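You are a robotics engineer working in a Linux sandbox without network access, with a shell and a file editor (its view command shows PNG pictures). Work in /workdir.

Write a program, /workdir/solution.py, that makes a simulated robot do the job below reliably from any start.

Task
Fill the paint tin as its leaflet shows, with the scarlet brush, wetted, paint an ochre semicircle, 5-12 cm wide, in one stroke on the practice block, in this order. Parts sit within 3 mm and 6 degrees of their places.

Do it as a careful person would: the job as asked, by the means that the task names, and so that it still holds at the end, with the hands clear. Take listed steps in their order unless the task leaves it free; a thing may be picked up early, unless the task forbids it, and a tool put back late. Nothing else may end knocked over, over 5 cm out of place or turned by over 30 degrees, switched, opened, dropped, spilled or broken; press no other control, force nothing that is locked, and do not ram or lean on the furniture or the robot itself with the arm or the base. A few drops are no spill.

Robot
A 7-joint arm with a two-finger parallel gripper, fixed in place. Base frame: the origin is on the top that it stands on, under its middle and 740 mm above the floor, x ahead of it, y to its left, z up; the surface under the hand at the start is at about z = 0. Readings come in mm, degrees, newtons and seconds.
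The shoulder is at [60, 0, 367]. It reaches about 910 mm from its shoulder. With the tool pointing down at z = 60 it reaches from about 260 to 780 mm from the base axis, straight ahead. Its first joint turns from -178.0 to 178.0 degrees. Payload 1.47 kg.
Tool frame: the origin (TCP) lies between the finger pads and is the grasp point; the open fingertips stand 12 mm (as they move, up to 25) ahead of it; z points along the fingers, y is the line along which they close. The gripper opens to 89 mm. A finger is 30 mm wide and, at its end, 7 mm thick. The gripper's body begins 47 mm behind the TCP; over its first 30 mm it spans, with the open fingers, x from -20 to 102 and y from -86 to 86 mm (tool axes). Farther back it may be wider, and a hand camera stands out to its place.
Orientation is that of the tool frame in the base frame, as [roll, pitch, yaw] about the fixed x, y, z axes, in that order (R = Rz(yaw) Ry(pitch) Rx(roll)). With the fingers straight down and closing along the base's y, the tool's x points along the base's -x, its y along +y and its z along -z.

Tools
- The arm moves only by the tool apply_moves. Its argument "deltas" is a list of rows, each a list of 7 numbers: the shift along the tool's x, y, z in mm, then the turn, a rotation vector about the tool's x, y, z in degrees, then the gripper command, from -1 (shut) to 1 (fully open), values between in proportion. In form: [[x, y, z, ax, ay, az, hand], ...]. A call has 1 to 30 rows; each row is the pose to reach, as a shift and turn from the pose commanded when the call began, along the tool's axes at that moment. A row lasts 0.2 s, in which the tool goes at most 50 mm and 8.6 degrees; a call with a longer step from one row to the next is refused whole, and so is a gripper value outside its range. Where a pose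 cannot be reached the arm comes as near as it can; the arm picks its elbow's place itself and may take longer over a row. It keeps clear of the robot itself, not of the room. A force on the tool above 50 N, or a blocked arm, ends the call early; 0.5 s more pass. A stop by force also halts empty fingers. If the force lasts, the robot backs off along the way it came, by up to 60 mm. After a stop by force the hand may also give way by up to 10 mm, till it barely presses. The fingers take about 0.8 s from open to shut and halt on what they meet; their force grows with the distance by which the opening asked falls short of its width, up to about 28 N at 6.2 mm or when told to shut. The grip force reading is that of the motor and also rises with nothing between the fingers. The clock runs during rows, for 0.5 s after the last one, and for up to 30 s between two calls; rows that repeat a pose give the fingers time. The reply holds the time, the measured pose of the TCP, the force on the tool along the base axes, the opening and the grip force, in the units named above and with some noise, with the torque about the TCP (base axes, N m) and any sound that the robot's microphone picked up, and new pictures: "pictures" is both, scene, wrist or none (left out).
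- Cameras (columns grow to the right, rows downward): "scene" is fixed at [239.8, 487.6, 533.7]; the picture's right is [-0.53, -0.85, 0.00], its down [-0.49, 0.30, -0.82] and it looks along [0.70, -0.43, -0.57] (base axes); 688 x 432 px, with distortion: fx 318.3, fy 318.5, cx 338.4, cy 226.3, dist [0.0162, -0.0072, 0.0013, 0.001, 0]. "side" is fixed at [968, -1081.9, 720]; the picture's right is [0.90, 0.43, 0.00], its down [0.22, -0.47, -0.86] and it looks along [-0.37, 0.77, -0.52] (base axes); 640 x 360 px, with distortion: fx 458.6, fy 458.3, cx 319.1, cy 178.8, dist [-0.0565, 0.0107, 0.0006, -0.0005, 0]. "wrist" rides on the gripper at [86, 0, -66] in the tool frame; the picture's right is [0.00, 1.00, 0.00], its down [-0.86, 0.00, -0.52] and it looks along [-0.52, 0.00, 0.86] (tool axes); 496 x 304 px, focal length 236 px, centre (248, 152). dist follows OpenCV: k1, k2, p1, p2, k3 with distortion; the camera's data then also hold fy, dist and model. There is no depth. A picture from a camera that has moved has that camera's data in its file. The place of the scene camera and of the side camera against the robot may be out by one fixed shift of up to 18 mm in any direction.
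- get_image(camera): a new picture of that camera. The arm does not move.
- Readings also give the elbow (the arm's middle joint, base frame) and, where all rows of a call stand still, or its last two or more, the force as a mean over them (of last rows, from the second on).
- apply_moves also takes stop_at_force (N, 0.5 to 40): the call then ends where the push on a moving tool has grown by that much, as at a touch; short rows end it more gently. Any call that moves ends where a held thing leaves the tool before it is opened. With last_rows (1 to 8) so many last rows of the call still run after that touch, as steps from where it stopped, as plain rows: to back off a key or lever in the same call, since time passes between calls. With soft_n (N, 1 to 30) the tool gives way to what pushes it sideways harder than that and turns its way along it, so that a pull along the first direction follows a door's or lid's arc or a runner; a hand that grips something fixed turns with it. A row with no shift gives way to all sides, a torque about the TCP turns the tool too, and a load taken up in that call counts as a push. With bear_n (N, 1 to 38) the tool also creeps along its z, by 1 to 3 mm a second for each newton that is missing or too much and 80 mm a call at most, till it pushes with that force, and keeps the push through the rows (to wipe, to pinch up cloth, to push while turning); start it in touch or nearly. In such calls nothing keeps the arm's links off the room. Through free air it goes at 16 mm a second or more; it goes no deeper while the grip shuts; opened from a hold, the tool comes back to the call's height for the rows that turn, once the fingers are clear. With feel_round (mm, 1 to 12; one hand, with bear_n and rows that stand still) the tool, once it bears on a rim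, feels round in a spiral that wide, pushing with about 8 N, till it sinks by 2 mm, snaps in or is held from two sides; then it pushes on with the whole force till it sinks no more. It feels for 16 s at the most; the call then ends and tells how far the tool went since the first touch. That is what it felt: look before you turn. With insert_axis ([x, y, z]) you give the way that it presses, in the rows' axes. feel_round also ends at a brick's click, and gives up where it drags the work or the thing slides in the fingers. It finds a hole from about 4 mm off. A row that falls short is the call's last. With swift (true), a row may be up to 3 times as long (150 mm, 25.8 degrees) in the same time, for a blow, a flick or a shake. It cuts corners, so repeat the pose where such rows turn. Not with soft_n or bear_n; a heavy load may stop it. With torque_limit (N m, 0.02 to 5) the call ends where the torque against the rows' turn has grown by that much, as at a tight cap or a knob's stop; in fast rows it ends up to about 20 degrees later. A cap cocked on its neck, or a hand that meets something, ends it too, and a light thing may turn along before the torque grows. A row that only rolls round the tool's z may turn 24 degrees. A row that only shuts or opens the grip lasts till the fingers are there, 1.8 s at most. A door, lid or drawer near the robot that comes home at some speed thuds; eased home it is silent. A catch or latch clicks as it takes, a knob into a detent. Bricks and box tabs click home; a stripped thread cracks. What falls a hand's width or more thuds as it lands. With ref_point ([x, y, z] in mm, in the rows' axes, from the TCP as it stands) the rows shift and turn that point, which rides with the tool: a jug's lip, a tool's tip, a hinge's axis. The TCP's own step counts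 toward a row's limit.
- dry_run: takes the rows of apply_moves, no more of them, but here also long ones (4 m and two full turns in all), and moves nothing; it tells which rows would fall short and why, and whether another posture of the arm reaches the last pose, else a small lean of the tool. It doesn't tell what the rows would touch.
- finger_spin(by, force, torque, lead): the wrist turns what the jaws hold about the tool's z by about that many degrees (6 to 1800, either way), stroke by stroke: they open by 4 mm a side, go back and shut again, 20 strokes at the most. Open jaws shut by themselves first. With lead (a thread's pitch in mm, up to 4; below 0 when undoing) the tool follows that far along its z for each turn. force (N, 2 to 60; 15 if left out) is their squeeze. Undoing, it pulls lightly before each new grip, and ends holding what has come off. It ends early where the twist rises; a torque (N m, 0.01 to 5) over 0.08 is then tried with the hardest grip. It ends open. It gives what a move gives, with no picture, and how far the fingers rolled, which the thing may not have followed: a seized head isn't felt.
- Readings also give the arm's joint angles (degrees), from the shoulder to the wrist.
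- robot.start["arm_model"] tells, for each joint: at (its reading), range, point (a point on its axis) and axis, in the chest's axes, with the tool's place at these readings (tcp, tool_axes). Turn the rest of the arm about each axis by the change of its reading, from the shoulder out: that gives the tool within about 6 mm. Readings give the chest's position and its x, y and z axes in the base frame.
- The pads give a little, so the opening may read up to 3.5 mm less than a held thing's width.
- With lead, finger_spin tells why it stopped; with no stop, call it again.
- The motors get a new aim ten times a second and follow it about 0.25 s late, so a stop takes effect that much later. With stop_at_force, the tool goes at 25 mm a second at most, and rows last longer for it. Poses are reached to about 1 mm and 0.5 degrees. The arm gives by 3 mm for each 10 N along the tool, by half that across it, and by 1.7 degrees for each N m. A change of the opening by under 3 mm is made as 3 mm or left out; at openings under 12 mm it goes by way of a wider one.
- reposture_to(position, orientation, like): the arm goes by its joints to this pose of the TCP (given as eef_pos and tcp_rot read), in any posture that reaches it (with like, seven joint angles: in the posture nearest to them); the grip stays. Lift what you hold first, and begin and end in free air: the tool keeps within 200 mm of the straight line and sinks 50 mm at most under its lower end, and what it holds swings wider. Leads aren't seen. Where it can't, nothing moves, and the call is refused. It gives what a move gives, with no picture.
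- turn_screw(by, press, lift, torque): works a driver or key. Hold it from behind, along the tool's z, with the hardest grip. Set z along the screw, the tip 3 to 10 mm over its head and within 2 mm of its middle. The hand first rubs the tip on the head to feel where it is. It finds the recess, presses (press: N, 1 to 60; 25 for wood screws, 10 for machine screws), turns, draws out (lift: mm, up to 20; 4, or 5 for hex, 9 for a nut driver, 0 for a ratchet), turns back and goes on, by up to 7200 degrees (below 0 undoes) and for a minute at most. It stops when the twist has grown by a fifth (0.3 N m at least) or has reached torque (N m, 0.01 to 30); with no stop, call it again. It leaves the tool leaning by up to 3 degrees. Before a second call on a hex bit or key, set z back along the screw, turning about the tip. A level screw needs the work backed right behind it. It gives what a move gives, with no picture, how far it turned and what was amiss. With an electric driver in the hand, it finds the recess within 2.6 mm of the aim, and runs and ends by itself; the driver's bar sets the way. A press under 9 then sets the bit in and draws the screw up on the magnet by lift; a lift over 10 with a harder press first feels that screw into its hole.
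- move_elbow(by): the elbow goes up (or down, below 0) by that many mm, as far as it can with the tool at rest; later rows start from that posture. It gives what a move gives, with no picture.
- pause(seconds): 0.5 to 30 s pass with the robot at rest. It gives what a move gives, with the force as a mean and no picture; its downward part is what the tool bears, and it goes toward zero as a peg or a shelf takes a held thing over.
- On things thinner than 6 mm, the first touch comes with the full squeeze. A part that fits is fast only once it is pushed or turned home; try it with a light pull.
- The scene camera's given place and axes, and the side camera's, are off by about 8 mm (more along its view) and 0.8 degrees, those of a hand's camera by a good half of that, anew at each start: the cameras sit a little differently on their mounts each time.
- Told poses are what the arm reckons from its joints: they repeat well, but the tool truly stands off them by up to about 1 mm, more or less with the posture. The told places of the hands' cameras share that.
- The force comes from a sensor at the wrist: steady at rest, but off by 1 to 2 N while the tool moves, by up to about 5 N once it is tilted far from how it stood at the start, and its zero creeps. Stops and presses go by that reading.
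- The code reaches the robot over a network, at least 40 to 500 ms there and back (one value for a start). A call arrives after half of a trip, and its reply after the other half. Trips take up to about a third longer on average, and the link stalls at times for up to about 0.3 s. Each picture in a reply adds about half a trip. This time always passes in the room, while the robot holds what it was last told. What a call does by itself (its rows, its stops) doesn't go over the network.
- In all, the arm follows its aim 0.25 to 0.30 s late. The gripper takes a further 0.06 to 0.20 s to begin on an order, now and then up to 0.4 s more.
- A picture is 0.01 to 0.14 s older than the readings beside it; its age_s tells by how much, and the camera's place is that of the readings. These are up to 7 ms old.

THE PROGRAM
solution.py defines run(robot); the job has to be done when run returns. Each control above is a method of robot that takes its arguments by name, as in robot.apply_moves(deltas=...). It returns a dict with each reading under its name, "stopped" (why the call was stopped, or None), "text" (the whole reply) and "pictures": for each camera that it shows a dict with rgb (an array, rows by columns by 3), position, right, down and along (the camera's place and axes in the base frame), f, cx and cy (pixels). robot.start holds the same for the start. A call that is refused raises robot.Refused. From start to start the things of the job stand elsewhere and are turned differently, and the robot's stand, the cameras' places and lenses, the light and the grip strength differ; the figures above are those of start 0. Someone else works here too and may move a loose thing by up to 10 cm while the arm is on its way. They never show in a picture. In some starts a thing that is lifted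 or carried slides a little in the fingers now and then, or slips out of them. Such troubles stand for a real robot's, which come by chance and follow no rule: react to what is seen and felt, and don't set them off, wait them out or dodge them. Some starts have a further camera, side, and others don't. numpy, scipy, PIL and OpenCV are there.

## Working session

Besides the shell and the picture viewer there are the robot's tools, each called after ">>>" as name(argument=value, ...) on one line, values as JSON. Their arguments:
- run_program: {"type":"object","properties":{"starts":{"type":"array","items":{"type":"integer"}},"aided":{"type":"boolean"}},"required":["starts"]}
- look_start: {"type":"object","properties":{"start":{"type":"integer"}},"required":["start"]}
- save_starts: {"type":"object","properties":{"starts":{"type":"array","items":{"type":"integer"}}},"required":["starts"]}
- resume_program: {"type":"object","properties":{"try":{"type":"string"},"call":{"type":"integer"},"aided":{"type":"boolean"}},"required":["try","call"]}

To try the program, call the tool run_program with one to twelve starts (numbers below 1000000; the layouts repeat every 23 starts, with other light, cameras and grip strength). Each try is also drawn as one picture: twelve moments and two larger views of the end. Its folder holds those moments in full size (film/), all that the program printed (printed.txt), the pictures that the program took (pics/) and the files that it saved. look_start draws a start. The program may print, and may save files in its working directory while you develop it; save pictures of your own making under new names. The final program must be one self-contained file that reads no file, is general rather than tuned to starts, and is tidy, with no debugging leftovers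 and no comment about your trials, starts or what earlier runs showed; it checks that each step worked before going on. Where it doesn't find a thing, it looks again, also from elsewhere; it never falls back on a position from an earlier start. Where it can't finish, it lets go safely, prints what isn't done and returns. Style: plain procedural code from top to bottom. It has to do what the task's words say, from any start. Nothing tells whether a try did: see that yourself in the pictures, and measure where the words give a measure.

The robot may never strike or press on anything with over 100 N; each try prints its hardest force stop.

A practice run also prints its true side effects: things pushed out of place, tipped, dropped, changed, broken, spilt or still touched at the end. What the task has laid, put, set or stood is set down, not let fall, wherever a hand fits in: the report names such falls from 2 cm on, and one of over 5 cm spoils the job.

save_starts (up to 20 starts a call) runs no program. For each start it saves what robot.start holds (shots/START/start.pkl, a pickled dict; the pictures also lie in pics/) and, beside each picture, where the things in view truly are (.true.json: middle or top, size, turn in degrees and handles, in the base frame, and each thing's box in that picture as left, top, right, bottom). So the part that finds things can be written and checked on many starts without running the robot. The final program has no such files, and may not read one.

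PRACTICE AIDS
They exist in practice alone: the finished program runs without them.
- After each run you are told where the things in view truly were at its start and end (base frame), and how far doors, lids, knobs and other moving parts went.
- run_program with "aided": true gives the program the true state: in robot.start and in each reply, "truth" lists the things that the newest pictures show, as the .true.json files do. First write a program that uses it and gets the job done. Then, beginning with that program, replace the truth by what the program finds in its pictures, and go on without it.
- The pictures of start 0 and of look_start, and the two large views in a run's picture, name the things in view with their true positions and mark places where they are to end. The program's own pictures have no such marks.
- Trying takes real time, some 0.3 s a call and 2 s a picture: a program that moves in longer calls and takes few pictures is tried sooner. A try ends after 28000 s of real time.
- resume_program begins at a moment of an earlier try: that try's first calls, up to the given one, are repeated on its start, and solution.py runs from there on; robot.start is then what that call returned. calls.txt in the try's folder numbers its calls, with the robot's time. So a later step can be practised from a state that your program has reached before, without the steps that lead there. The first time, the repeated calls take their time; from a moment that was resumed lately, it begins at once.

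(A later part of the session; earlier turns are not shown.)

```bash
cd /workdir && cat dev/p/a_head.py dev/p/b_arm.py dev/p/c_cam.py
```

```text
"""Fill the paint tin as its leaflet shows, then paint an ochre semicircle on the practice block.

Lengths are in mm and angles in degrees. A pose is a pair (position, rotation matrix) in the base
frame. The tin's own frame has x along the rows of wells and y towards the open lid.
"""
import itertools

import cv2
import numpy as np
from scipy.ndimage import binary_fill_holes, distance_transform_edt, gaussian_filter1d
from scipy.optimize import least_squares, linear_sum_assignment
from scipy.spatial.transform import Rotation

# The leaflet's order: the row by the hinge from left to right, then the front row, then the tube.
NAMES = ["lemon yellow", "yellow ochre", "orange", "cadmium red", "rose", "violet",
         "cobalt blue", "turquoise", "sap green", "burnt umber", "lamp black", "chinese white"]
COLOURS = np.array([[235, 215, 30], [190, 140, 45], [238, 110, 20], [210, 35, 30], [225, 90, 160],
                    [95, 45, 150], [35, 70, 185], [25, 150, 155], [60, 135, 35], [100, 58, 35],
                    [35, 35, 38], [235, 235, 228]], float)
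HUES = np.array([60, 38, 20, 0, -45, -105, -129, -175, 108])
OCHRE, UMBER, BLACK, WHITE = 1, 9, 10, 11
EDGE_CONTRAST = 1.2
MAT_GREY = (105, 113, 110)

# Sizes of the things. Heights count from the table top.
MAT_TOP, TRAY_TOP, WELL_FLOOR, CHART_TOP, PAPER_TOP, CUP_TOP = 12.0, 21.0, 16.0, 14.0, 20.0, 62.0
TRAY = np.array([79.15, 60.05])
WELLS = np.array([[-59.5 + 23.8 * i, y] for y in (36.0, -10.0) for i in range(6)])
SWATCHES = np.array([[-59.7 + 23.9 * i, y, CHART_TOP] for y in (160.2, 105.0) for i in range(6)])
GROOVE = np.array([0.0, -46.5])
PAN, PAINT, LETTERING, STRIPE = np.array([9.5, 15.0, 5.5]), (8.2, 13.7), 2.0, -2.2
BLOCK = np.array([85.0, 62.5])
CUP_RADIUS, TUBE_LEVEL, BRUSH_LEVEL = 33.0, 24.0, 27.0
TUBE_RADIUS, BAND, GROOVE_LEVEL = 4.5, 45.0, 20.5
RESTS = {"tube": ((-35.5, 35.5), (4.5, 10, 12.5)), "brush": ((-31, 49), (6, 15, 14))}

# The brush pivots about a point that far from its tip, and that far from the middle of the pads.
BRUSH_REACH, PIVOT_ASIDE = 87.0, 11.0
RUB_FEED, STROKE_FEED, LAST_SLOPE, FIGURE_RADIUS = 6.0, 44.0, 22.0, 36.0
BENCH_LOW, BENCH_HIGH, LEAFLET_LEAN = (-450, -310), (450, 290), 25.0

# The hand: its camera, and how far the fingertips stand ahead of the TCP at each opening.
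CAMERA_AT = np.array([86.0, 0.0, -66.0])
CAMERA_AXES = Rotation.from_matrix([[0, -0.8557, -0.5175], [1, 0, 0], [0, -0.5175, 0.8557]]).as_matrix()
TIP_GAPS, TIP_AHEAD = [0, 9, 19, 30, 40, 50, 70, 89], [24.5, 25.2, 25.3, 25.0, 24.1, 22.9, 19.0, 12.0]
UP = np.array([0.0, 0.0, 1.0])

# Things are carried with their lowest point at HOVER, over everything but the cup.
CLUTTER_TOP, HOVER = 35.0, 46.0

S = {}


class Trouble(Exception):
    """A step did not work out; the caller may look again and retry."""


# ---------------------------------------------------------------- geometry

def turn(axis, degrees):
    return cv2.Rodrigues(np.asarray(axis, float) * np.radians(degrees))[0]


def about_x(degrees):
    return turn([1, 0, 0], degrees)


def about_y(degrees):
    return turn([0, 1, 0], degrees)


def about_z(degrees):
    return turn([0, 0, 1], degrees)


def rotation_vector(R):
    return Rotation.from_matrix(R).as_rotvec(degrees=True)


def unit(v):
    return np.asarray(v, float) / np.linalg.norm(v)


def wrap(degrees, period=360):
    return (degrees + period / 2) % period - period / 2


def heading(v):
    return float(np.degrees(np.arctan2(v[1], v[0])))


def hand_down(yaw, tilt=0.0):
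    """Fingers down with the camera on the side that yaw points to; a positive tilt lifts the camera."""
    return about_z(yaw) @ np.diag([1.0, -1.0, -1.0]) @ about_y(tilt)


def flat_pose(x, y, yaw, z=0.0):
    return np.array([x, y, z], float), about_z(yaw)


def to_base(pose, points):
    return np.asarray(points, float) @ pose[1].T + pose[0]


def to_local(pose, points):
    return (np.asarray(points, float) - pose[0]) @ pose[1]


def grid_points(*axes):
    return np.array(list(itertools.product(*axes)), float)


def tip_ahead(gap):
    return float(np.interp(gap, TIP_GAPS, TIP_AHEAD))


# ---------------------------------------------------------------- arm model

def learn_arm(start):
    model, chest = start["arm_model"], np.array(start["chest position"])
    S["arm"] = {"at": np.array(model["at"]), "range": np.array(model["range"]),
                "point": np.array(model["point"]) + chest,
                "axis": np.array([unit(a) for a in model["axis"]]),
                "tcp": np.array(model["tcp"]) + chest,
                "tool": Rotation.from_matrix(np.array(model["tool_axes"]).T).as_matrix()}
    S["shoulder"] = S["arm"]["point"][1]


def forward(q):
    """The tool's position and rotation, and each joint's point and axis."""
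    arm, R, t = S["arm"], np.eye(3), np.zeros(3)
    points, axes = np.empty((7, 3)), np.empty((7, 3))
    for i in range(7):
        points[i], axes[i] = R @ arm["point"][i] + t, R @ arm["axis"][i]
        R = R @ turn(arm["axis"][i], q[i] - arm["at"][i])
        t = points[i] - R @ arm["point"][i]
    return R @ arm["tcp"] + t, R @ arm["tool"], points, axes


def solve_near(p, R, seed, tidy=False):
    """Joint angles for a pose, from a seed; tidy also brings the elbow over the arm's plane."""
    q, weight = np.array(seed, float), np.array([0, 0, 1, 0, 0.25, 0, 0])
    for step in range(45):
        here, axes_now, points, axes = forward(q)
        error = np.r_[p - here, 200 * cv2.Rodrigues(R @ axes_now.T)[0].ravel()]
        miss = np.linalg.norm(error)
        if miss < 0.2 and (not tidy or step > 10):
            return q
        if step > 20 and miss > 15:
            return None
        J = np.r_[np.cross(axes, here - points).T, 200 * axes.T]
        change = np.degrees(J.T @ np.linalg.solve(J @ J.T + 16 * np.eye(6), error))
        if tidy and step < 14:
            null = np.linalg.svd(J)[2][-1]
            change -= null * np.clip(0.7 * (null @ (weight * q)) / (null @ (weight * null) + 0.02), -10, 10)
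        q += change * min(1.0, 25 / max(np.abs(change).max(), 1e-9))
    return None


def within_limits(q, margin=4.0):
    low, high = S["arm"]["range"].T
    return q is not None and np.all(q > low + margin) and np.all(q < high - margin) and q[3] > 28


def postures(p, R):
    """The elbow-up postures that reach a pose, the plainest first."""
    wrist = p - 247 * R[:, 2] - S["shoulder"]
    if np.linalg.norm(wrist) > 715:
        return []
    found, steep = [], R[2, 2] < -0.9
    for fifth, sixth in ((0, 30 * steep), (90, 60), (-90, 60)):
        if steep and any(abs(q[2]) < 15 for q in found):
            break
        q = np.array([heading(wrist), 25, 0, 120, fifth, sixth, 0.0])
        M = forward(q)[1].T @ R
        q[6] = np.degrees(np.arctan2(M[1, 0] - M[0, 1], M[0, 0] + M[1, 1]))
        q = solve_near(p, R, q, tidy=True)
        if q is not None:
            q[::2] = wrap(q[::2])
            if within_limits(q) and abs(q[2]) < 60 and all(np.abs(q - k).max() > 15 for k in found):
                found.append(q)
    return sorted(found, key=awkwardness)


def awkwardness(q):
    return (0.3 * abs(q[2]) + 0.15 * abs(q[4]) + max(0, 55 - q[3]) + 2 * max(0, q[3] - 170)
            + 0.5 * max(0, abs(q[2]) - 25) + max(0, abs(q[6]) - 150) + max(0, abs(q[4]) - 150) + max(0, -q[5] - 75))


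# ---------------------------------------------------------------- obstacles

def add_box(name, pose, half, margin=1.0):
    S["boxes"][name] = (np.array(pose[0], float), np.array(pose[1], float), np.array(half, float), margin)
    S["packed"] = {}


def drop_box(name):
    S["boxes"].pop(name, None)
    S["packed"] = {}


def box_between(name, frame, low, high, margin=1.0):
    low, high = np.array(low, float), np.array(high, float)
    add_box(name, (to_base(frame, (low + high) / 2), frame[1]), (high - low) / 2, margin)


def room_around(balls, ignore=()):
    """The least free distance between balls (x, y, z, radius) and the known obstacles."""
    key = tuple(ignore)
    if key not in S["packed"]:
        kept = [box for name, box in S["boxes"].items() if name not in ignore]
        S["packed"][key] = [np.array(column) for column in zip(*kept)]
    centre, axes, half, margin = S["packed"][key]
    over = np.abs((balls[None, :, :3] - centre[:, None]) @ axes) - half[:, None]
    distance = np.linalg.norm(np.maximum(over, 0), axis=2) + np.minimum(over.max(axis=2), 0)
    return float((distance - balls[:, 3] - margin[:, None]).min())


def hand_balls(gap):
    """Balls in the tool frame that cover the hand at an opening."""
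    key = round(gap)
    if key not in S["hands"]:
        tip, half = tip_ahead(key), key / 2
        side = [[x, half + y, tip - z, 0] for x in (-15, -7.5, 0, 7.5, 15)
                for y, z in ((0, 0), (7, 0), (0, 7), (7, 7), (0, 16), (13, 16), (13, 30), (0, 30))]
        side += [[x, half + 8, tip - 48, 12] for x in (-8, 8)]
        side += [[0, half * 0.85 + 26, tip - 60, 13], [0, half * 0.72 + 43, tip - 78, 14]]
        side += [[x, y, -49, 3] for x in (-23, 23) for y in (0, 25, 49)]
        side += [[0, 26, -74, 29], [0, 22, -106, 35], [0, 16, -136, 40]]
        middle = [[91, 0, -83, 24], [60, 0, -108, 14], [-42, 0, -102, 30],
                  [0, 0, -172, 52], [0, 0, -215, 46], [0, 0, -255, 48]]
        S["hands"][key] = np.r_[side, np.array(side) * [1, -1, 1, 1], middle]
    return S["hands"][key]


def hand_room(p, R, gap, ignore=(), load=None):
    balls = hand_balls(gap) if load is None else np.r_[hand_balls(gap), load]
    return room_around(np.c_[balls[:, :3] @ R.T + p, balls[:, 3]], ignore)


def arm_room(points):
    along = np.linspace(0, 1, 5)[:, None]
    return room_around(np.c_[points[5] + along * (points[3] - points[5]), [68, 78, 72, 72, 80]], ("column",))


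def posture_room(q, gap, ignore=(), load=None):
    p, R, points, _ = forward(q)
    return min(hand_room(p, R, gap, ignore, load), arm_room(points))


def posture_for(p, R, gap, ignore=(), load=None, room=0.0):
    """A posture for the pose in which hand and arm are free, or None."""
    if hand_room(p, R, gap, ignore, load) >= room:
        for q in postures(p, R):
            if arm_room(forward(q)[2]) >= 0:
                return q
    return None


def follow_poses(q, poses, gap, ignore=(), load=None, room=0.0):
    """The posture after passing through the poses from q, or None if one is blocked or out of reach."""
    for p, R in poses:
        q = solve_near(p, R, q)
        if not within_limits(q, 2) or posture_room(q, gap, ignore, load) < room:
            return None
    return q


def stand_obstacles():
    base = flat_pose(0, 0, 0)
    box_between("table", base, [-2000, -2000, -100], [2000, 2000, 0])
    box_between("stand", base, [-141, -132, 67], [141, 219, 101], 4)
    box_between("foot", base, [-100, -100, 0], [100, 110, 70], 4)
    box_between("column", base, [-15, -75, 100], [135, 75, 470], 8)
    box_between("post", base, [-135, 140, 100], [-65, 210, 900], 8)


# ---------------------------------------------------------------- moving

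def command(name, **arguments):
    try:
        reply = getattr(S["robot"], name)(**arguments)
    except S["robot"].Refused as refusal:
        raise Trouble(f"{name} was refused: {refusal}")
    S["now"] = reply
    return reply


def tool_pose():
    now = S["now"]
    return np.array(now["eef_pos"], float), Rotation.from_euler("xyz", now["tcp_rot"], degrees=True).as_matrix()


def joints():
    return np.array(S["now"]["joint angles"], float)


def opening():
    return float(S["now"]["finger_gap"])


def run_rows(poses, **options):
    """One call through the poses; tells whether something stopped it."""
    here, axes = tool_pose()
    rows = [[float(v) for v in (*(axes.T @ (p - here)), *rotation_vector(axes.T @ R), S["grip"])]
            for p, R in poses]
    return bool(command("apply_moves", deltas=rows, **options)["stopped"])


def move_to(p, R=None, step=30.0, **options):
    """Move straight to a pose; tells whether something stopped the move."""
    while True:
        here, axes = tool_pose()
        spin = rotation_vector(axes.T @ (axes if R is None else R))
        count = int(max(1, np.ceil(np.linalg.norm(p - here) / step), np.ceil(np.linalg.norm(spin) / 7)))
        parts = [i / count for i in range(1, min(count, 29) + 1)]
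        poses = [(here + (p - here) * t, axes @ turn(spin, t)) for t in parts + parts[-1:]]
        stopped = run_rows(poses, **options)
        if stopped or count <= 29:
            return stopped


def move_by(shift, step=30.0, **options):
    return move_to(tool_pose()[0] + shift, None, step, **options)


def set_opening(gap):
    S["grip"] = float(np.clip(gap / 44.5 - 1, -1, 1))
    run_rows([tool_pose()] * 2)


def way_is_free(route, gap, load):
    """Whether the straight joint moves through the postures keep off all obstacles."""
    first, last = (posture_room(q, gap, (), load) for q in (route[0], route[-1]))
    start, end = forward(route[0])[0], forward(route[-1])[0]
    for a, b in zip(route, route[1:]):
        count = int(np.ceil(np.abs((b - a) * [3, 3, 2, 2, 1, 1, 0.5]).max() / 4)) + 1
        for t in np.arange(1, count + 1) / count:
            q = a + t * (b - a)
            p = forward(q)[0]
            need = min(7, first - 1 + 0.1 * np.linalg.norm(p - start), last - 1 + 0.1 * np.linalg.norm(p - end))
            if posture_room(q, gap, (), load) < need:
                return False
    return True


def plan_way(begin, goal, gap, load):
    """Postures from begin to goal, over the lowest of several arches that is free."""
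    start, end = forward(begin)[0], forward(goal)[0]
    count = int(np.ceil(np.abs((goal - begin) * [1 / 30, 1 / 25, 1 / 45, 1 / 40, 1 / 60, 1 / 45, 1 / 400]).max()))
    for lift, pull in ((0, 0), (20, 0), (45, 0), (45, 70), (90, 0), (90, 90), (160, 60), (160, 170), (240, 220)):
        parts = [i / count for i in range(1, count)]
        route = [begin]
        for t in ([0] + parts + [1] if lift else parts):
            q = begin + t * (goal - begin)
            p, R = forward(q)[:2]
            outward = (p - S["shoulder"]) * [1, 1, 0]
            p = p - unit(outward) * np.clip(np.linalg.norm(outward) - 330, 0, pull)
            p[2] = start[2] + t * (end[2] - start[2]) + lift
            route.append(solve_near(p, R, q))
        route.append(goal)
        if all(within_limits(q, 1) for q in route[1:]) and way_is_free(route, gap, load):
            return route[1:]
    return None


def swing_to(q, gap, load):
    """Go by the joints to a posture, or if that is refused, straight to its pose; tells whether it was stopped."""
    p, R = forward(q)[:2]
    try:
        return bool(command("reposture_to", position=p.tolist(), like=q.tolist(),
                            orientation=Rotation.from_matrix(R).as_euler("xyz", degrees=True).tolist())["stopped"])
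    except Trouble:
        here, axes = tool_pose()
        spin = rotation_vector(axes.T @ R)
        way = [(here + (p - here) * t, axes @ turn(spin, t)) for t in np.linspace(0.1, 1, 10)]
< truncated lines 377-450 >
...asarray(pixel, float) - view["centre"]) / view["focal"]
    return np.concatenate([flat, np.ones_like(flat[..., :1])], axis=-1) @ view["pose"][1].T


def on_level(view, pixel, z):
    origin, line = view["pose"][0], sight_line(view, pixel)
    return origin + line * (z - origin[2]) / line[..., 2:]


def sample(image, pixels, outside=0):
    """An image's values at pixel positions (an array of any shape whose last axis is column, row)."""
    flat = pixels.reshape(-1, 2).astype(np.float32)
    count = len(flat)
    flat = np.r_[flat, np.zeros((-count % 1024, 2), np.float32)].reshape(-1, 1024, 2)
    values = cv2.remap(image, flat, None, cv2.INTER_LINEAR, borderValue=(outside,) * 4)
    return values.reshape(-1, *image.shape[2:])[:count].reshape(pixels.shape[:-1] + image.shape[2:])


def seen_at(view, points):
    """The colours at points in space, and where they are in the picture and not hidden."""
    pixels = project(view, points)
    return sample(view["rgb"], pixels), sample(view["hidden"] * np.float32(1), pixels, 1) < 0.01


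def level_grid(frame, low, high, z, pitch):
    x, y = np.meshgrid(np.arange(low[0], high[0] + 1e-6, pitch), np.arange(low[1], high[1] + 1e-6, pitch))
    return to_base(frame, np.dstack([x, y, np.full_like(x, z)]))


def look_posture(target, distance, slant=None, aside=0.0):
    """A posture that has the target in the clear part of the picture, seen along about the given direction."""
    slant = -UP if slant is None else unit(slant)
    outward = heading(target - S["shoulder"])
    options = []
    for yaw, tilt in itertools.product(range(-180, 180, 20), (-30, -15, 0, 15, 30, 45, 60)):
        R = hand_down(outward + yaw, tilt)
        line = R @ CAMERA_AXES @ unit([0, -0.08 + aside, 1])
        off = np.degrees(np.arccos(np.clip(line @ slant, -1, 1)))
        options.append((off + 0.15 * abs(tilt), target - distance * line - R @ CAMERA_AT, R))
    best = (np.inf, None)
    for cost, p, R in sorted(options, key=lambda option: option[0]):
        if cost > best[0] - 3:
            break
        q = posture_for(p, R, opening(), load=S["load"], room=12)
        if q is not None and not stand_hides(p + R @ CAMERA_AT, target):
            best = min(best, (cost + 0.35 * effort(q), q), key=lambda option: option[0])
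    return best[1]


def stand_hides(eye, points, margin=8.0):
    """Where the robot's own stand lies between the eye and the points."""
    hidden = np.zeros(np.shape(points)[:-1], bool)
    for name in ("stand", "foot", "column"):
        centre, _, half, _ = S["boxes"][name]
        ends = np.array([centre + side * (half + margin) - points for side in (-1, 1)]) / (eye - points + 1e-9)
        hidden |= np.maximum(ends.min(axis=0).max(axis=-1), 0) < np.minimum(ends.max(axis=0).min(axis=-1), 1)
    return hidden


def look_at(target, distance, slant=None, aside=0.0):
    for farther in (0, 40, 90, 160):
        q = look_posture(np.asarray(target, float), distance + farther, slant, aside)
        if q is not None:
            travel(q)
            return look()
    raise Trouble("no place to look from")


def contrasts(rgb):
    red, green, blue = rgb[..., 0], rgb[..., 1], rgb[..., 2]
    return np.stack([(red + green + blue) / 3, red - green, 0.8 * ((red + green) / 2 - blue)], axis=-1)


def from_above(views, points):
    """The colours at level points, each from the picture that shows it most steeply, and where any does."""
    rgb, nearest = np.zeros(points.shape, np.float32), np.full(points.shape[:-1], np.inf)
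    for view in views:
        colour, visible = seen_at(view, points)
        aside = np.linalg.norm((points - view["pose"][0])[..., :2], axis=-1)
        better = visible & (aside < nearest) & ~stand_hides(view["pose"][0], points, 2)
        rgb[better], nearest[better] = colour[better], aside[better]
    return rgb, np.isfinite(nearest)


def filled(rgb, known):
    """The picture with each unknown spot in the colour of the nearest known one."""
    rows, columns = distance_transform_edt(~known, return_distances=False, return_indices=True)
    return np.where(known[..., None], rgb, cv2.blur(rgb[rows, columns], (15, 15)))


def best_matches(views, draw, radius, z, frame, reach, pitch, yaws, count=1, skip=None):
    """Where a flat drawing fits the pictures best: a list of (score, pose), best first.

    draw(x, y) gives the drawing's colours at points of its own frame, with NaN outside it.
    """
    radius, reach = np.ceil(np.array([radius, reach]) / pitch) * pitch
    x, y = np.meshgrid(*[np.arange(-radius, radius + pitch / 2, pitch)] * 2)
    points = level_grid(frame, (-reach - radius,) * 2, (reach + radius,) * 2, z, pitch)
    rgb, visible = from_above(views, points)
    if skip is not None:
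        visible &= ~skip(points)
    if not visible.any():
        return [(0.0, frame)]
    rgb = filled(rgb, visible)
    image = contrasts(rgb).astype(np.float32)
    scores = []
    for yaw in yaws:
        c, s = np.cos(np.radians(yaw)), np.sin(np.radians(yaw))
        drawing = contrasts(draw(c * x + s * y, c * y - s * x))
        inside = np.isfinite(drawing[..., 0]).astype(np.float32)
        drawing = np.nan_to_num(drawing - np.nanmean(drawing, axis=(0, 1))).astype(np.float32)
        sums = [cv2.matchTemplate(image[..., k], inside, cv2.TM_CCORR) for k in range(3)]
        spread = cv2.matchTemplate((image ** 2).sum(axis=2), inside, cv2.TM_CCORR)
        spread = np.maximum(spread - sum(v ** 2 for v in sums) / inside.sum(), 0) + 150 * inside.sum()
        scores.append(cv2.matchTemplate(image, drawing, cv2.TM_CCORR) / np.sqrt(spread * (drawing ** 2).sum()))
    scores, found = np.array(scores), []
    for _ in range(count):
        k, row, column = np.unravel_index(scores.argmax(), scores.shape)
        place = to_base(frame, [column * pitch - reach, row * pitch - reach, 0]) * [1, 1, 0]
        found.append((float(scores[k, row, column]), (place, frame[1] @ about_z(yaws[k]))))
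        near = int(80 / pitch)
        scores[:, max(0, row - near):row + near, max(0, column - near):column + near] = -1
    return found


def painted(x, layers):
    """A drawing made of (where, colour) layers, the last on top."""
    rgb = np.full(x.shape + (3,), np.nan)
    for where, colour in layers:
        rgb[where] = colour
    return rgb


def within(x, y, centre, half):
    return (np.abs(x - centre[0]) < half[0]) & (np.abs(y - centre[1]) < half[1])


def find_edges(view, points, normals, reach, strength=12.0):
    """Search across each point for the step from bright to dark: (found, pixel, normal in the picture)."""
    steps = np.arange(-reach - 1.5, reach + 1.51, 0.15)
    lines = points[:, None] + normals[:, None] * steps[:, None]
    rgb, visible = seen_at(view, lines)
    fall = -gaussian_filter1d(rgb.mean(axis=2), 3, axis=1, order=1) / 0.15
    fall[:, :8] = fall[:, -8:] = 0
    pixel = project(view, lines[np.arange(len(points)), fall.argmax(axis=1)])
    along = project(view, points + np.cross(normals, UP)) - project(view, points)
    across = np.c_[-along[:, 1], along[:, 0]] / np.linalg.norm(along, axis=1, keepdims=True)
    return visible.all(axis=1) & (fall.max(axis=1) > strength), pixel, across


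def rectangle_outline(half, z, count=22):
    points, normals = [], []
    for axis, side in itertools.product((0, 1), (-1, 1)):
        for t in np.linspace(-0.9, 0.9, count):
            normal = np.eye(3)[axis] * side
            points.append(normal * half[axis] + np.eye(3)[1 - axis] * half[1 - axis] * t + UP * z)
            normals.append(normal)
    return np.array(points), np.array(normals)


# ---------------------------------------------------------------- the tin

def draw_tin(x, y):
    """The open tin from above, about the middle of its hinge, with the pans that are in it."""
    patches = [((0, 62), (94, 136), MAT_GREY), ((0, 62), (82, 125), (35, 38, 50)), ((0, 0), TRAY, (235, 235, 232)),
               ((0, 124), (75, 56), (215, 215, 205)), (GROOVE, (52, 6), (175, 175, 172))]
    for i in range(12):
        patches += [(SWATCHES[i], (9, 16), COLOURS[i]), (WELLS[i], (9, 14), COLOURS[i] if i in S["seated"] else 190)]
    return painted(x, [(within(x, y + 62, centre, half), colour) for centre, half, colour in patches])


def match_tin(view, frame, reach, pitch, yaws, count=1):
    found = best_matches([view], draw_tin, 160, 18, frame, reach, pitch, yaws, count)
    return [(score, (to_base(pose, [0, -62, 0]), pose[1])) for score, pose in found]


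def tin_marks(view, tin, reach):
    """The tray's edges and the middles of the lid's colour patches, as found in a picture."""
    points, normals = rectangle_outline(TRAY, TRAY_TOP)
    found, pixel, across = find_edges(view, to_base(tin, points), normals @ tin[1].T, reach)
    marks = [(points[found], pixel[found], across[found])]
    for swatch in SWATCHES[:WHITE]:
        patch = level_grid(tin, swatch[:2] - [11.5, 19], swatch[:2] + [11.5, 19], CHART_TOP, 0.5)
        rgb, visible = seen_at(view, patch)
        pale = rgb.min(axis=2)
        high, low = np.percentile(pale, (92, 55))
        if visible.all() and high - low > 25:
            weight = np.clip(2 * (high - pale) / (high - low) - 0.5, 0, 1)[..., None]
            middle = project(view, (patch * weight).sum(axis=(0, 1)) / weight.sum())
            marks.append(([swatch] * 2, [middle] * 2, 1.5 * np.eye(2)))
    return [np.concatenate(column) for column in zip(*marks)]


def mark_errors(view, marks, pose, camera=None):
    points, pixel, across = marks
    return ((project(view, to_base(pose, points), camera) - pixel) * across).sum(axis=1)


def fit_flat(view, pose, find_marks, reaches, height_play):
    """Refine a level pose on one picture: (pose, marks), or None where too little of it fits."""
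    x = np.array([*pose[0][:2], heading(pose[1][:, 0]), 0.0])
    for reach in reaches:
        marks = find_marks(view, flat_pose(*x), reach)
        if len(marks[0]) < 20:
            return None
        fit = least_squares(lambda v: np.r_[mark_errors(view, marks, flat_pose(*v)), v[3] / height_play],
                            x, loss="cauchy", f_scale=max(0.5, reach / 5))
        x = fit.x
    good = np.abs(mark_errors(view, marks, flat_pose(*x))) < 1.2
    grip_on_pose = np.linalg.eigvalsh(fit.jac[:, :3].T @ fit.jac[:, :3])[0]
    if good.sum() < 20 or good.mean() < 0.7 or grip_on_pose < 2:
        return None
    return flat_pose(*x), [column[good] for column in marks]


def tin_in_view(view, guess, reach=40, yaws=range(-12, 13, 4)):
    hinge = to_base(guess, [0, 62, 0]) * [1, 1, 0], guess[1]
    for score, pose in match_tin(view, hinge, reach, 2.5, list(yaws)):
        if score > 0.45:
            return fit_flat(view, pose, tin_marks, (7, 4, 2, 2), 0.5 if S["mount"].any() else 20)
    return None


def set_tin(pose):
    S["tin"] = pose
    box_between("tin", flat_pose(*pose[0][:2], heading(pose[1][:, 0])), [-81, -62, 0], [81, 188, TRAY_TOP], 0.3)
    for i in S["seated"]:
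        add_box(f"well {i}", (to_base(pose, [*WELLS[i], WELL_FLOOR + PAN[2]]), pose[1]), PAN, 0.3)


def guess_tin(views):
    """Likely places of the tin from pictures taken far off, best first."""
    found = []
    for view in views:
        found += match_tin(view, flat_pose(150, 100, 0), 750, 6, list(range(0, 360, 8)), 2)
    found = [(score, pose) for score, pose in found if 200 < np.linalg.norm(pose[0]) < 850]
    support = [sum(s for s, other in found if np.linalg.norm(other[0] - pose[0]) < 50) + score
               for score, pose in found if score > 0.4]
    poses = [pose for score, pose in found if score > 0.4]
    return [poses[k] for k in np.argsort(support)[::-1]]


def find_tin():
    """Look for the tin with the hand's camera, first where the start's pictures suggest."""
    pictures = S["robot"].start["pictures"]
    views = [hand_view(p, tool_pose(), opening()) if name == "wrist" else make_view(p)
             for name, p in pictures.items()]
    bearing = heading(tool_pose()[0] - S["shoulder"])
    bearings = [heading(pose[0] - S["shoulder"]) for pose in guess_tin(views)[:2]]
    for bearing in bearings + [bearing + k for k in (0, 45, -45, 90, -90)]:
        p = S["shoulder"] * [1, 1, 0] + about_z(bearing) @ [370, 0, 300]
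        q = posture_for(p, hand_down(bearing, 35), opening())
        if q is None:
            continue
        travel(q)
        view = look()
        for guess in guess_tin([view]):
            fit = tin_in_view(view, guess)
            if fit is not None:
                return fit[0]
    raise Trouble("the paint tin was not found")


def calibrate(tin):
    """Work out how the hand's camera sits on its mount, from pictures of the tin from all round."""
    shots = []
    for yaw, tilt, distance, aside in ((0, 0, 230, 0.45), (0, 0, 230, 0), (180, 0, 230, -0.45), (180, 0, 230, 0),
                                       (-90, 25, 280, 0.5), (-90, 25, 280, -0.5), (90, 25, 220, 0), (-90, -5, 190, 0),
                                       (45, 25, 250, 0), (135, 25, 250, 0), (-30, 25, 230, 0), (-150, 25, 230, 0)):
        R = hand_down(heading(tin[1][:, 0]) + yaw, tilt)
        p = to_base(tin, [0, 40, 18]) - R @ (CAMERA_AT + distance * CAMERA_AXES @ unit([aside, -0.1, 1]))
        q = posture_for(p, R, opening(), room=15)
        if q is not None and len(shots) < 8:
            shots.append(q)
    views = []
    for q in sorted(shots, key=lambda q: q[6]):
        travel(q)
        views.append(look())
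    return fit_mount(views, tin)


def fit_mount(views, tin):
    def errors(x):
        seen = [mark_errors(view, marks, flat_pose(*x[6:]), mounted(view["told"], x[:6])) for view, marks in fits]
        return np.concatenate(seen + [x[:3] / 10, x[3:6], x[9:] * 2])

    fits = [(view, fit[1]) for view in views for fit in [tin_in_view(view, tin)] if fit is not None]
    if len(fits) < 4:
        raise Trouble("too few clear pictures of the tin")
    x = np.array([0] * 6 + [*tin[0][:2], heading(tin[1][:, 0]), 0])
    for _ in range(3):
        x = least_squares(errors, x, loss="cauchy", f_scale=0.5).x
        fits = [(view, tin_marks({**view, "pose": mounted(view["told"], x[:6])}, flat_pose(*x[6:]), 2))
                for view in views]
    if np.median(np.abs(errors(x))) > 0.5:
        raise Trouble("the pictures of the tin do not agree")
    S["mount"] = x[:6]
    return flat_pose(*x[6:])


def find_tin_again():
    for slant in (None, S["tin"][1] @ [0, 0.5, -1]):
        view = look_at(to_base(S["tin"], [0, 50, TRAY_TOP]), 300, slant)
        fit = tin_in_view(view, S["tin"], 130, range(-44, 45, 4))
        if fit is not None:
            return set_tin(fit[0])
    return set_tin(find_tin())


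def check_tin(view):
    """Measure the tin anew on a close picture; if it is not where it was, find it again and say so."""
    fit = fit_flat(view, S["tin"], tin_marks, (4, 2, 2), 0.5)
    if fit is None or np.linalg.norm(fit[0][0] - S["tin"][0]) > 5:
        find_tin_again()
        return False
    set_tin(fit[0])
    return True
```

```bash
cd /workdir && sed -n 255,284p dev/p/b_arm.py && sed -n 1,55p dev/p/c_cam.py && cat dev/p/d_survey.py
```

```text
        return bool(command("reposture_to", position=p.tolist(), like=q.tolist(),
                            orientation=Rotation.from_matrix(R).as_euler("xyz", degrees=True).tolist())["stopped"])
    except Trouble:
        here, axes = tool_pose()
        spin = rotation_vector(axes.T @ R)
        way = [(here + (p - here) * t, axes @ turn(spin, t)) for t in np.linspace(0.1, 1, 10)]
        if follow_poses(joints(), way, gap, (), load) is None:
            raise
        return move_to(p, R, 20)


def travel(goal):
    """Go through free air to a posture, with whatever is held."""
    begin, gap, load = joints(), opening(), S["load"]
    route = plan_way(begin, goal, gap, load)
    if route is None:
        middle = np.array([(begin[0] + goal[0]) / 2, 0, 0, 130, 0, 50, (begin[6] + goal[6]) / 2])
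        legs = plan_way(begin, middle, gap, load), plan_way(middle, goal, gap, load)
        if None in legs:
            raise Trouble("no free way")
        route = legs[0] + legs[1]
    for q in route:
        if swing_to(q, gap, load):
            raise Trouble("something stopped the arm on its way")


def effort(q):
    return awkwardness(q) + 0.12 * np.abs((q - joints()) * [1, 1, 1, 1, 1, 1, 0.6]).max()


# ---------------------------------------------------------------- cameras

def make_view(picture):
    axes = Rotation.from_matrix(np.c_[picture["right"], picture["down"], picture["along"]]).as_matrix()
    rgb = np.asarray(picture["rgb"], np.uint8)
    focal = np.array([picture["f"], picture.get("fy", picture["f"])], float)
    centre = np.array([picture["cx"], picture["cy"]], float) - 0.5
    if picture.get("dist") is not None:
        lens = np.array([[focal[0], 0, centre[0]], [0, focal[1], centre[1]], [0, 0, 1]])
        rgb = cv2.undistort(rgb, lens, np.array(picture["dist"], float))
    told = np.array(picture["position"], float), axes
    return {"rgb": rgb.astype(np.float32), "told": told, "pose": told, "focal": focal, "centre": centre,
            "hidden": np.zeros(rgb.shape[:2], np.uint8)}


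def mounted(told, mount):
    return to_base(told, mount[:3]), told[1] @ turn(mount[3:], 1)


def hand_view(picture, tool, gap):
    """A wrist picture with the camera's true place, and a mask of what the fingers and their load hide."""
    view = make_view(picture)
    view["pose"] = mounted(view["told"], S["mount"])
    tip, half = tip_ahead(gap), gap / 2
    parts = [grid_points((-15, 15), (half, half + 7), (tip, tip - 16)),
             grid_points((-15, 15), (half, half + 13), (tip - 16, tip - 45)),
             np.r_[grid_points((-18, 18), (half - 1, half + 18), (tip - 37, tip - 60)),
                   grid_points((-10, 10), (half * 0.72 + 56,), (tip - 70,))]]
    if S["load"] is not None:
        parts.append(np.concatenate([ball[:3] + (ball[3] + 2) * grid_points(*[(-1, 1)] * 3) for ball in S["load"]]))
    for part, side in itertools.product(parts, (1, -1)):
        outline = project(view, to_base(tool, part * [1, side, 1]))
        cv2.fillConvexPoly(view["hidden"], cv2.convexHull(np.round(outline).astype(np.int32)), 1)
    reach = 5 if S["mount"].any() else 29
    view["hidden"] = cv2.dilate(view["hidden"], np.ones((reach, reach), np.uint8))
    return view


def look():
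    reply = command("apply_moves", deltas=[[0, 0, 0, 0, 0, 0, S["grip"]]], pictures="wrist")
    return {**hand_view(reply["pictures"]["wrist"], tool_pose(), opening()), "posture": joints()}


def project(view, points, pose=None):
    local = to_local(pose or view["pose"], points)
    return local[..., :2] / np.maximum(local[..., 2:], 1.0) * view["focal"] + view["centre"]


def sight_line(view, pixel):
    flat = (np.asarray(pixel, float) - view["centre"]) / view["focal"]
    return np.concatenate([flat, np.ones_like(flat[..., :1])], axis=-1) @ view["pose"][1].T


def on_level(view, pixel, z):
    origin, line = view["pose"][0], sight_line(view, pixel)
# ---------------------------------------------------------------- the bench

def bench_grid(z, pitch):
    return level_grid(S["tin"], BENCH_LOW, BENCH_HIGH, z, pitch)


def clear_sight(view, points):
    """Where a picture shows the points, steeply enough from above."""
    line = points - view["pose"][0]
    steep = np.linalg.norm(line[..., :2], axis=-1) < -1.15 * line[..., 2]
    return seen_at(view, points)[1] & steep & ~stand_hides(view["pose"][0], points, 2)


def survey(height, slant=None):
    """Pictures from above that together show the bench within the arm's reach."""
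    cells = bench_grid(10, 10)
    wanted = (np.linalg.norm(cells - S["shoulder"] * [1, 1, 0], axis=2) < 900) & ~stand_hides(cells + 900 * UP, cells, 15)
    views = []
    for _ in range(16):
        density = cv2.GaussianBlur(wanted.astype(np.float32), (0, 0), 6, borderType=cv2.BORDER_CONSTANT) * wanted
        if density.max() < 0.05:
            break
        target = cells.reshape(-1, 3)[density.argmax()]
        wanted &= np.linalg.norm(cells - target, axis=2) > 40
        try:
            views.append(look_at(target, height, slant))
        except Trouble:
            continue
        wanted &= cv2.erode(clear_sight(views[-1], cells).astype(np.uint8), np.ones((5, 5), np.uint8)) == 0
    return views


def draw_block(x, y):
    """The block's border, leaving out the middle that gets painted."""
    return painted(x, [(within(x, y, (0, 0), BLOCK + 14), MAT_GREY), (within(x, y, (0, 0), BLOCK), 235),
                       (within(x, y, (0, 0), BLOCK - 11), np.nan)])


def draw_cup(x, y):
    off = np.abs(np.hypot(x, y) - CUP_RADIUS + 1.7)
    return painted(x, [(off < 7, (90, 98, 95)), (off < 1.7, (165, 178, 170))])


def draw_tube(x, y):
    return painted(x, [(within(x, y, (0, 0), (58, 5)) | within(x, y, (0, 0), (28, 11)), (90, 98, 95)),
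                       (within(x, y, (0, 0), (50.5, 4)), (200, 195, 190)),
                       (within(np.abs(x), y, (BAND + 1, 0), (1.9, 4.5)), (55, 52, 52))])


def draw_brush(x, y):
    """The brush about its middle, with the tip towards -x."""
    body = np.abs(y) < np.interp(x, [-100, -90, -83, -54, -25, 0, 100], [0.3, 3.3, 2.5, 3.6, 5.1, 5, 2.2], 0, 0)
    return painted(x, [(within(x, y, (0, 0), (107, 7)), (95, 100, 97)), (body, (85, 65, 58)),
                       (body & (x > -83), (185, 183, 178)), (body & (x > -54), (160, 38, 48))])


# For each thing: its drawing, the drawing's radius and height, after what turn it looks the same, the
# least score that counts as found, and the half size of the box that holds it.
THINGS = {"block": (draw_block, 128, PAPER_TOP, 180, 0.7, (*BLOCK, PAPER_TOP / 2)),
          "cup": (draw_cup, 40, CUP_TOP, 1, 0.35, (CUP_RADIUS, CUP_RADIUS, CUP_TOP / 2)),
          "tube": (draw_tube, 60, TUBE_LEVEL, 180, 0.45, (51, 5, 14.5)),
          "brush": (draw_brush, 108, BRUSH_LEVEL, 360, 0.55, (101, 5.5, 16.5))}


def set_thing(name, pose):
    S[name] = pose
    half = THINGS[name][5]
    add_box(name, (pose[0] * [1, 1, 0] + UP * half[2], pose[1]), half, 3 if name == "cup" else 0.5)


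def note_rests(name):
    places, half = RESTS[name]
    for x in places:
        add_box(f"rest {x}", (to_base(S[name], [x, 0, half[2]]), S[name][1]), half, 0.5)


def refine_thing(name, views, pose, z=None, stages=((8, 1.0, 1.0), (1.5, 0.5, 0.4))):
    draw, radius, level, period = THINGS[name][:4]
    for reach, pitch, step in stages:
        yaws = step * np.arange(-2, 3) if period > 1 else [0]
        score, pose = best_matches(views, draw, radius, z or level, pose, reach, pitch, yaws)[0]
    return score, pose


def locate_thing(name, views, frame, reach):
    """A thing's pose within reach of a frame's origin, or None."""
    draw, radius, level, period, needed = THINGS[name][:5]
    found = best_matches(views, draw, radius, level, frame, reach, 2.5, np.arange(0, period, 4), 2,
                         lambda points: taken(points, name))
    found = [refine_thing(name, views, pose, stages=[(5, 1.0, 1.0)]) for _, pose in found]
    score, pose = max(found, key=lambda match: match[0])
    return pose if score > needed else None


def find_again(name, distance):
    """Look for a thing where it was, and failing that all over the bench: the picture from close by."""
    for _ in range(2):
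        view = look_at(S[name][0] + UP * THINGS[name][2], distance)
        pose = locate_thing(name, [view], S[name], 20)
        if pose is not None:
            set_thing(name, pose)
            return view
        pose = locate_thing(name, survey(300), (S["tin"][0] * [1, 1, 0], S["tin"][1]), 450)
        if pose is not None:
            set_thing(name, pose)
    raise Trouble(f"the {name} was not found")


def on_tin(points, margin=0.0):
    x, y, _ = np.moveaxis(to_local(S["tin"], points), -1, 0)
    return within(x, y, (0, 63), (82 + margin, 126 + margin))


def white_balance(views):
    """How the camera shows white, from the chart in the lid, as factors near 1."""
    paper = to_base(S["tin"], grid_points(SWATCHES[WHITE, 0] + np.arange(-4, 5, 2),
                                          SWATCHES[WHITE, 1] + np.arange(-10, 11, 2), (CHART_TOP,)))
    whites = [np.median(rgb, axis=0) for view in views for rgb, visible in [seen_at(view, paper)] if visible.all()]
    white = min(whites, key=max, default=np.ones(3))
    return (white / white.mean()).astype(np.float32)


def warmth(rgb):
    rgb = rgb / S["white"]
    return (rgb[..., 0] - rgb[..., 2]) / (rgb.sum(axis=-1) + 30)


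def find_mat(views):
    """Measure the mat that the tin lies on, and the leaflet that leans behind it."""
    points = bench_grid(MAT_TOP, 1.5)
    rgb, known = from_above(views, points)
    grey = np.median(warmth(rgb[known & on_tin(points, 25) & ~on_tin(points, 8)]))
    plain = known & (warmth(rgb) < grey + 0.05) & (rgb[..., 0] < 215) | on_tin(points)
    plain = cv2.morphologyEx(plain.astype(np.uint8), cv2.MORPH_CLOSE, np.ones((3, 3), np.uint8))
    plain = cv2.morphologyEx(plain, cv2.MORPH_OPEN, np.ones((31, 31), np.uint8))
    labels = cv2.connectedComponents(plain)[1]
    spots = to_local(S["tin"], points[labels == np.median(labels[on_tin(points)])])[:, :2]
    centre, _, yaw = cv2.minAreaRect(spots.astype(np.float32))
    yaw = wrap(yaw, 90)
    spots = (spots - centre) @ about_z(yaw)[:2, :2]
    S["mat"] = to_base(S["tin"], [*centre, 0]) * [1, 1, 0], S["tin"][1] @ about_z(yaw)
    S["mat half"] = half = np.abs(spots).max(axis=0) + 0.7
    box_between("mat", S["mat"], [*-half, 0], [*half, MAT_TOP], 0.5)

    points = level_grid(S["mat"], (-half[0], half[1] + 12), (half[0], half[1] + 100), 0, 1.5)
    rgb, known = from_above(views, points)
    wood = np.median(warmth(rgb[:6][known[:6]]))
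    paper = (known & (warmth(rgb) < 0.55 * wood)).astype(np.uint8)
    paper = cv2.morphologyEx(cv2.medianBlur(paper, 3), cv2.MORPH_OPEN, np.ones((3, 41), np.uint8))
    rows = np.nonzero(paper.sum(axis=1) > 120)[0]
    if len(rows):
        foot = to_local(S["mat"], points[rows[0]])
        run = foot[paper[rows[0]:rows[0] + 12].any(axis=0), 0]
        leaflet_box(S["mat"], min(run.min(), run.max() - 430) - 8, max(run.max(), run.min() + 430) + 8, foot[0, 1] - 1)


def leaflet_box(frame, left, right, foot):
    box_between("leaflet", (to_base(frame, [0, foot, 0]), frame[1] @ about_x(-LEAFLET_LEAN)),
                [left, 0, 0], [right, 120, 330], 2)


def room_obstacles():
    """Keep off the leaflet, the wall and its shelf behind the lid, and above the things not yet located."""
    leaflet_box(S["tin"], -280, 280, 255)
    box_between("wall", S["tin"], [-2000, 490, 0], [2000, 600, 2000], 10)
    box_between("shelf", S["tin"], [-2000, 165, 670], [2000, 600, 900], 5)
    keep_above(CUP_TOP + 5)


def keep_above(height):
    box_between("clutter", S["tin"], [-700, -400, 0], [700, 400, height])


def on_mat(point, margin=0.0):
    return bool(np.all(np.abs(to_local(S["mat"], point)[:2]) < S["mat half"] + margin))


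def taken(points, but=None):
    """Where the tin and the other things that are known stand."""
    covered = on_tin(points, 4)
    for name, extra in (("block", 3), ("cup", 8), ("tube", 7), ("brush", 9), ("leaflet", 7)):
        if name in S["boxes"] and name != but:
            centre, axes, half, _ = S["boxes"][name]
            covered |= np.all(np.abs(to_local((centre, axes), points)) < half + [3, extra, 60], axis=-1)
    return covered


def peaks_of(strength, points, least):
    strength = cv2.GaussianBlur(strength, (0, 0), 4.5)
    peaks = (strength == cv2.dilate(strength, np.ones((25, 25), np.uint8))) & (strength > least)
    return list(points[peaks][np.argsort(-strength[peaks])])


def standing_out(rgb):
    """How much each spot differs from its surroundings both along and across, which straight edges do not."""
    changes = []
    for line in (np.ones((1, 41), np.uint8), np.ones((41, 1), np.uint8)):
        ground = [cv2.morphologyEx(cv2.morphologyEx(rgb, first, line), second, line)
                  for first, second in itertools.permutations((cv2.MORPH_OPEN, cv2.MORPH_CLOSE))]
        change = contrasts(rgb - (ground[0] + ground[1]) / 2)
        change[..., 0] *= np.where(change[..., 0] > 0, 1.0, 0.7)
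        changes.append(np.linalg.norm(change, axis=2))
    return np.minimum(*changes)


def loose_spots(views):
    """Places where something new of a pan's size stands out from the bench, the clearest first."""
    points = bench_grid(14, 1.5)
    free = ~taken(points)
    total, weights = np.zeros(free.shape), np.full(free.shape, 1e-6)
    for view in views:
        clear = clear_sight(view, points) & free
        if clear.any():
            weight = clear * np.exp(-(np.linalg.norm((points - view["pose"][0])[..., :2], axis=2) / 130) ** 2)
            total += weight * np.minimum(standing_out(filled(seen_at(view, points)[0], clear)), 70)
            weights += weight
    for pan in S["pans"]:
        total[np.linalg.norm((points - pan["pose"][0])[..., :2], axis=2) < 18] = 0
    return peaks_of(total / weights, points, 14)


def new_spots(before, view):
    """Places where something has come to lie since an earlier picture from the same posture."""
    points = bench_grid(18, 1.5)
    clear = clear_sight(view, points) & clear_sight(before, points)
    for i in S["seated"]:
        clear &= ~within(*np.moveaxis(to_local(S["tin"], points)[..., :2], -1, 0), WELLS[i], PAN + 7)
    change = np.linalg.norm(contrasts(seen_at(view, points)[0] - seen_at(before, points)[0]), axis=2)
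    standing = np.reshape(loose_spots([view]), (-1, 3))
    return [spot for spot in peaks_of(np.minimum(change, 70) * clear, points, 14)
            if taken(spot) or np.any(np.linalg.norm(standing - spot, axis=1) < 18)]
```

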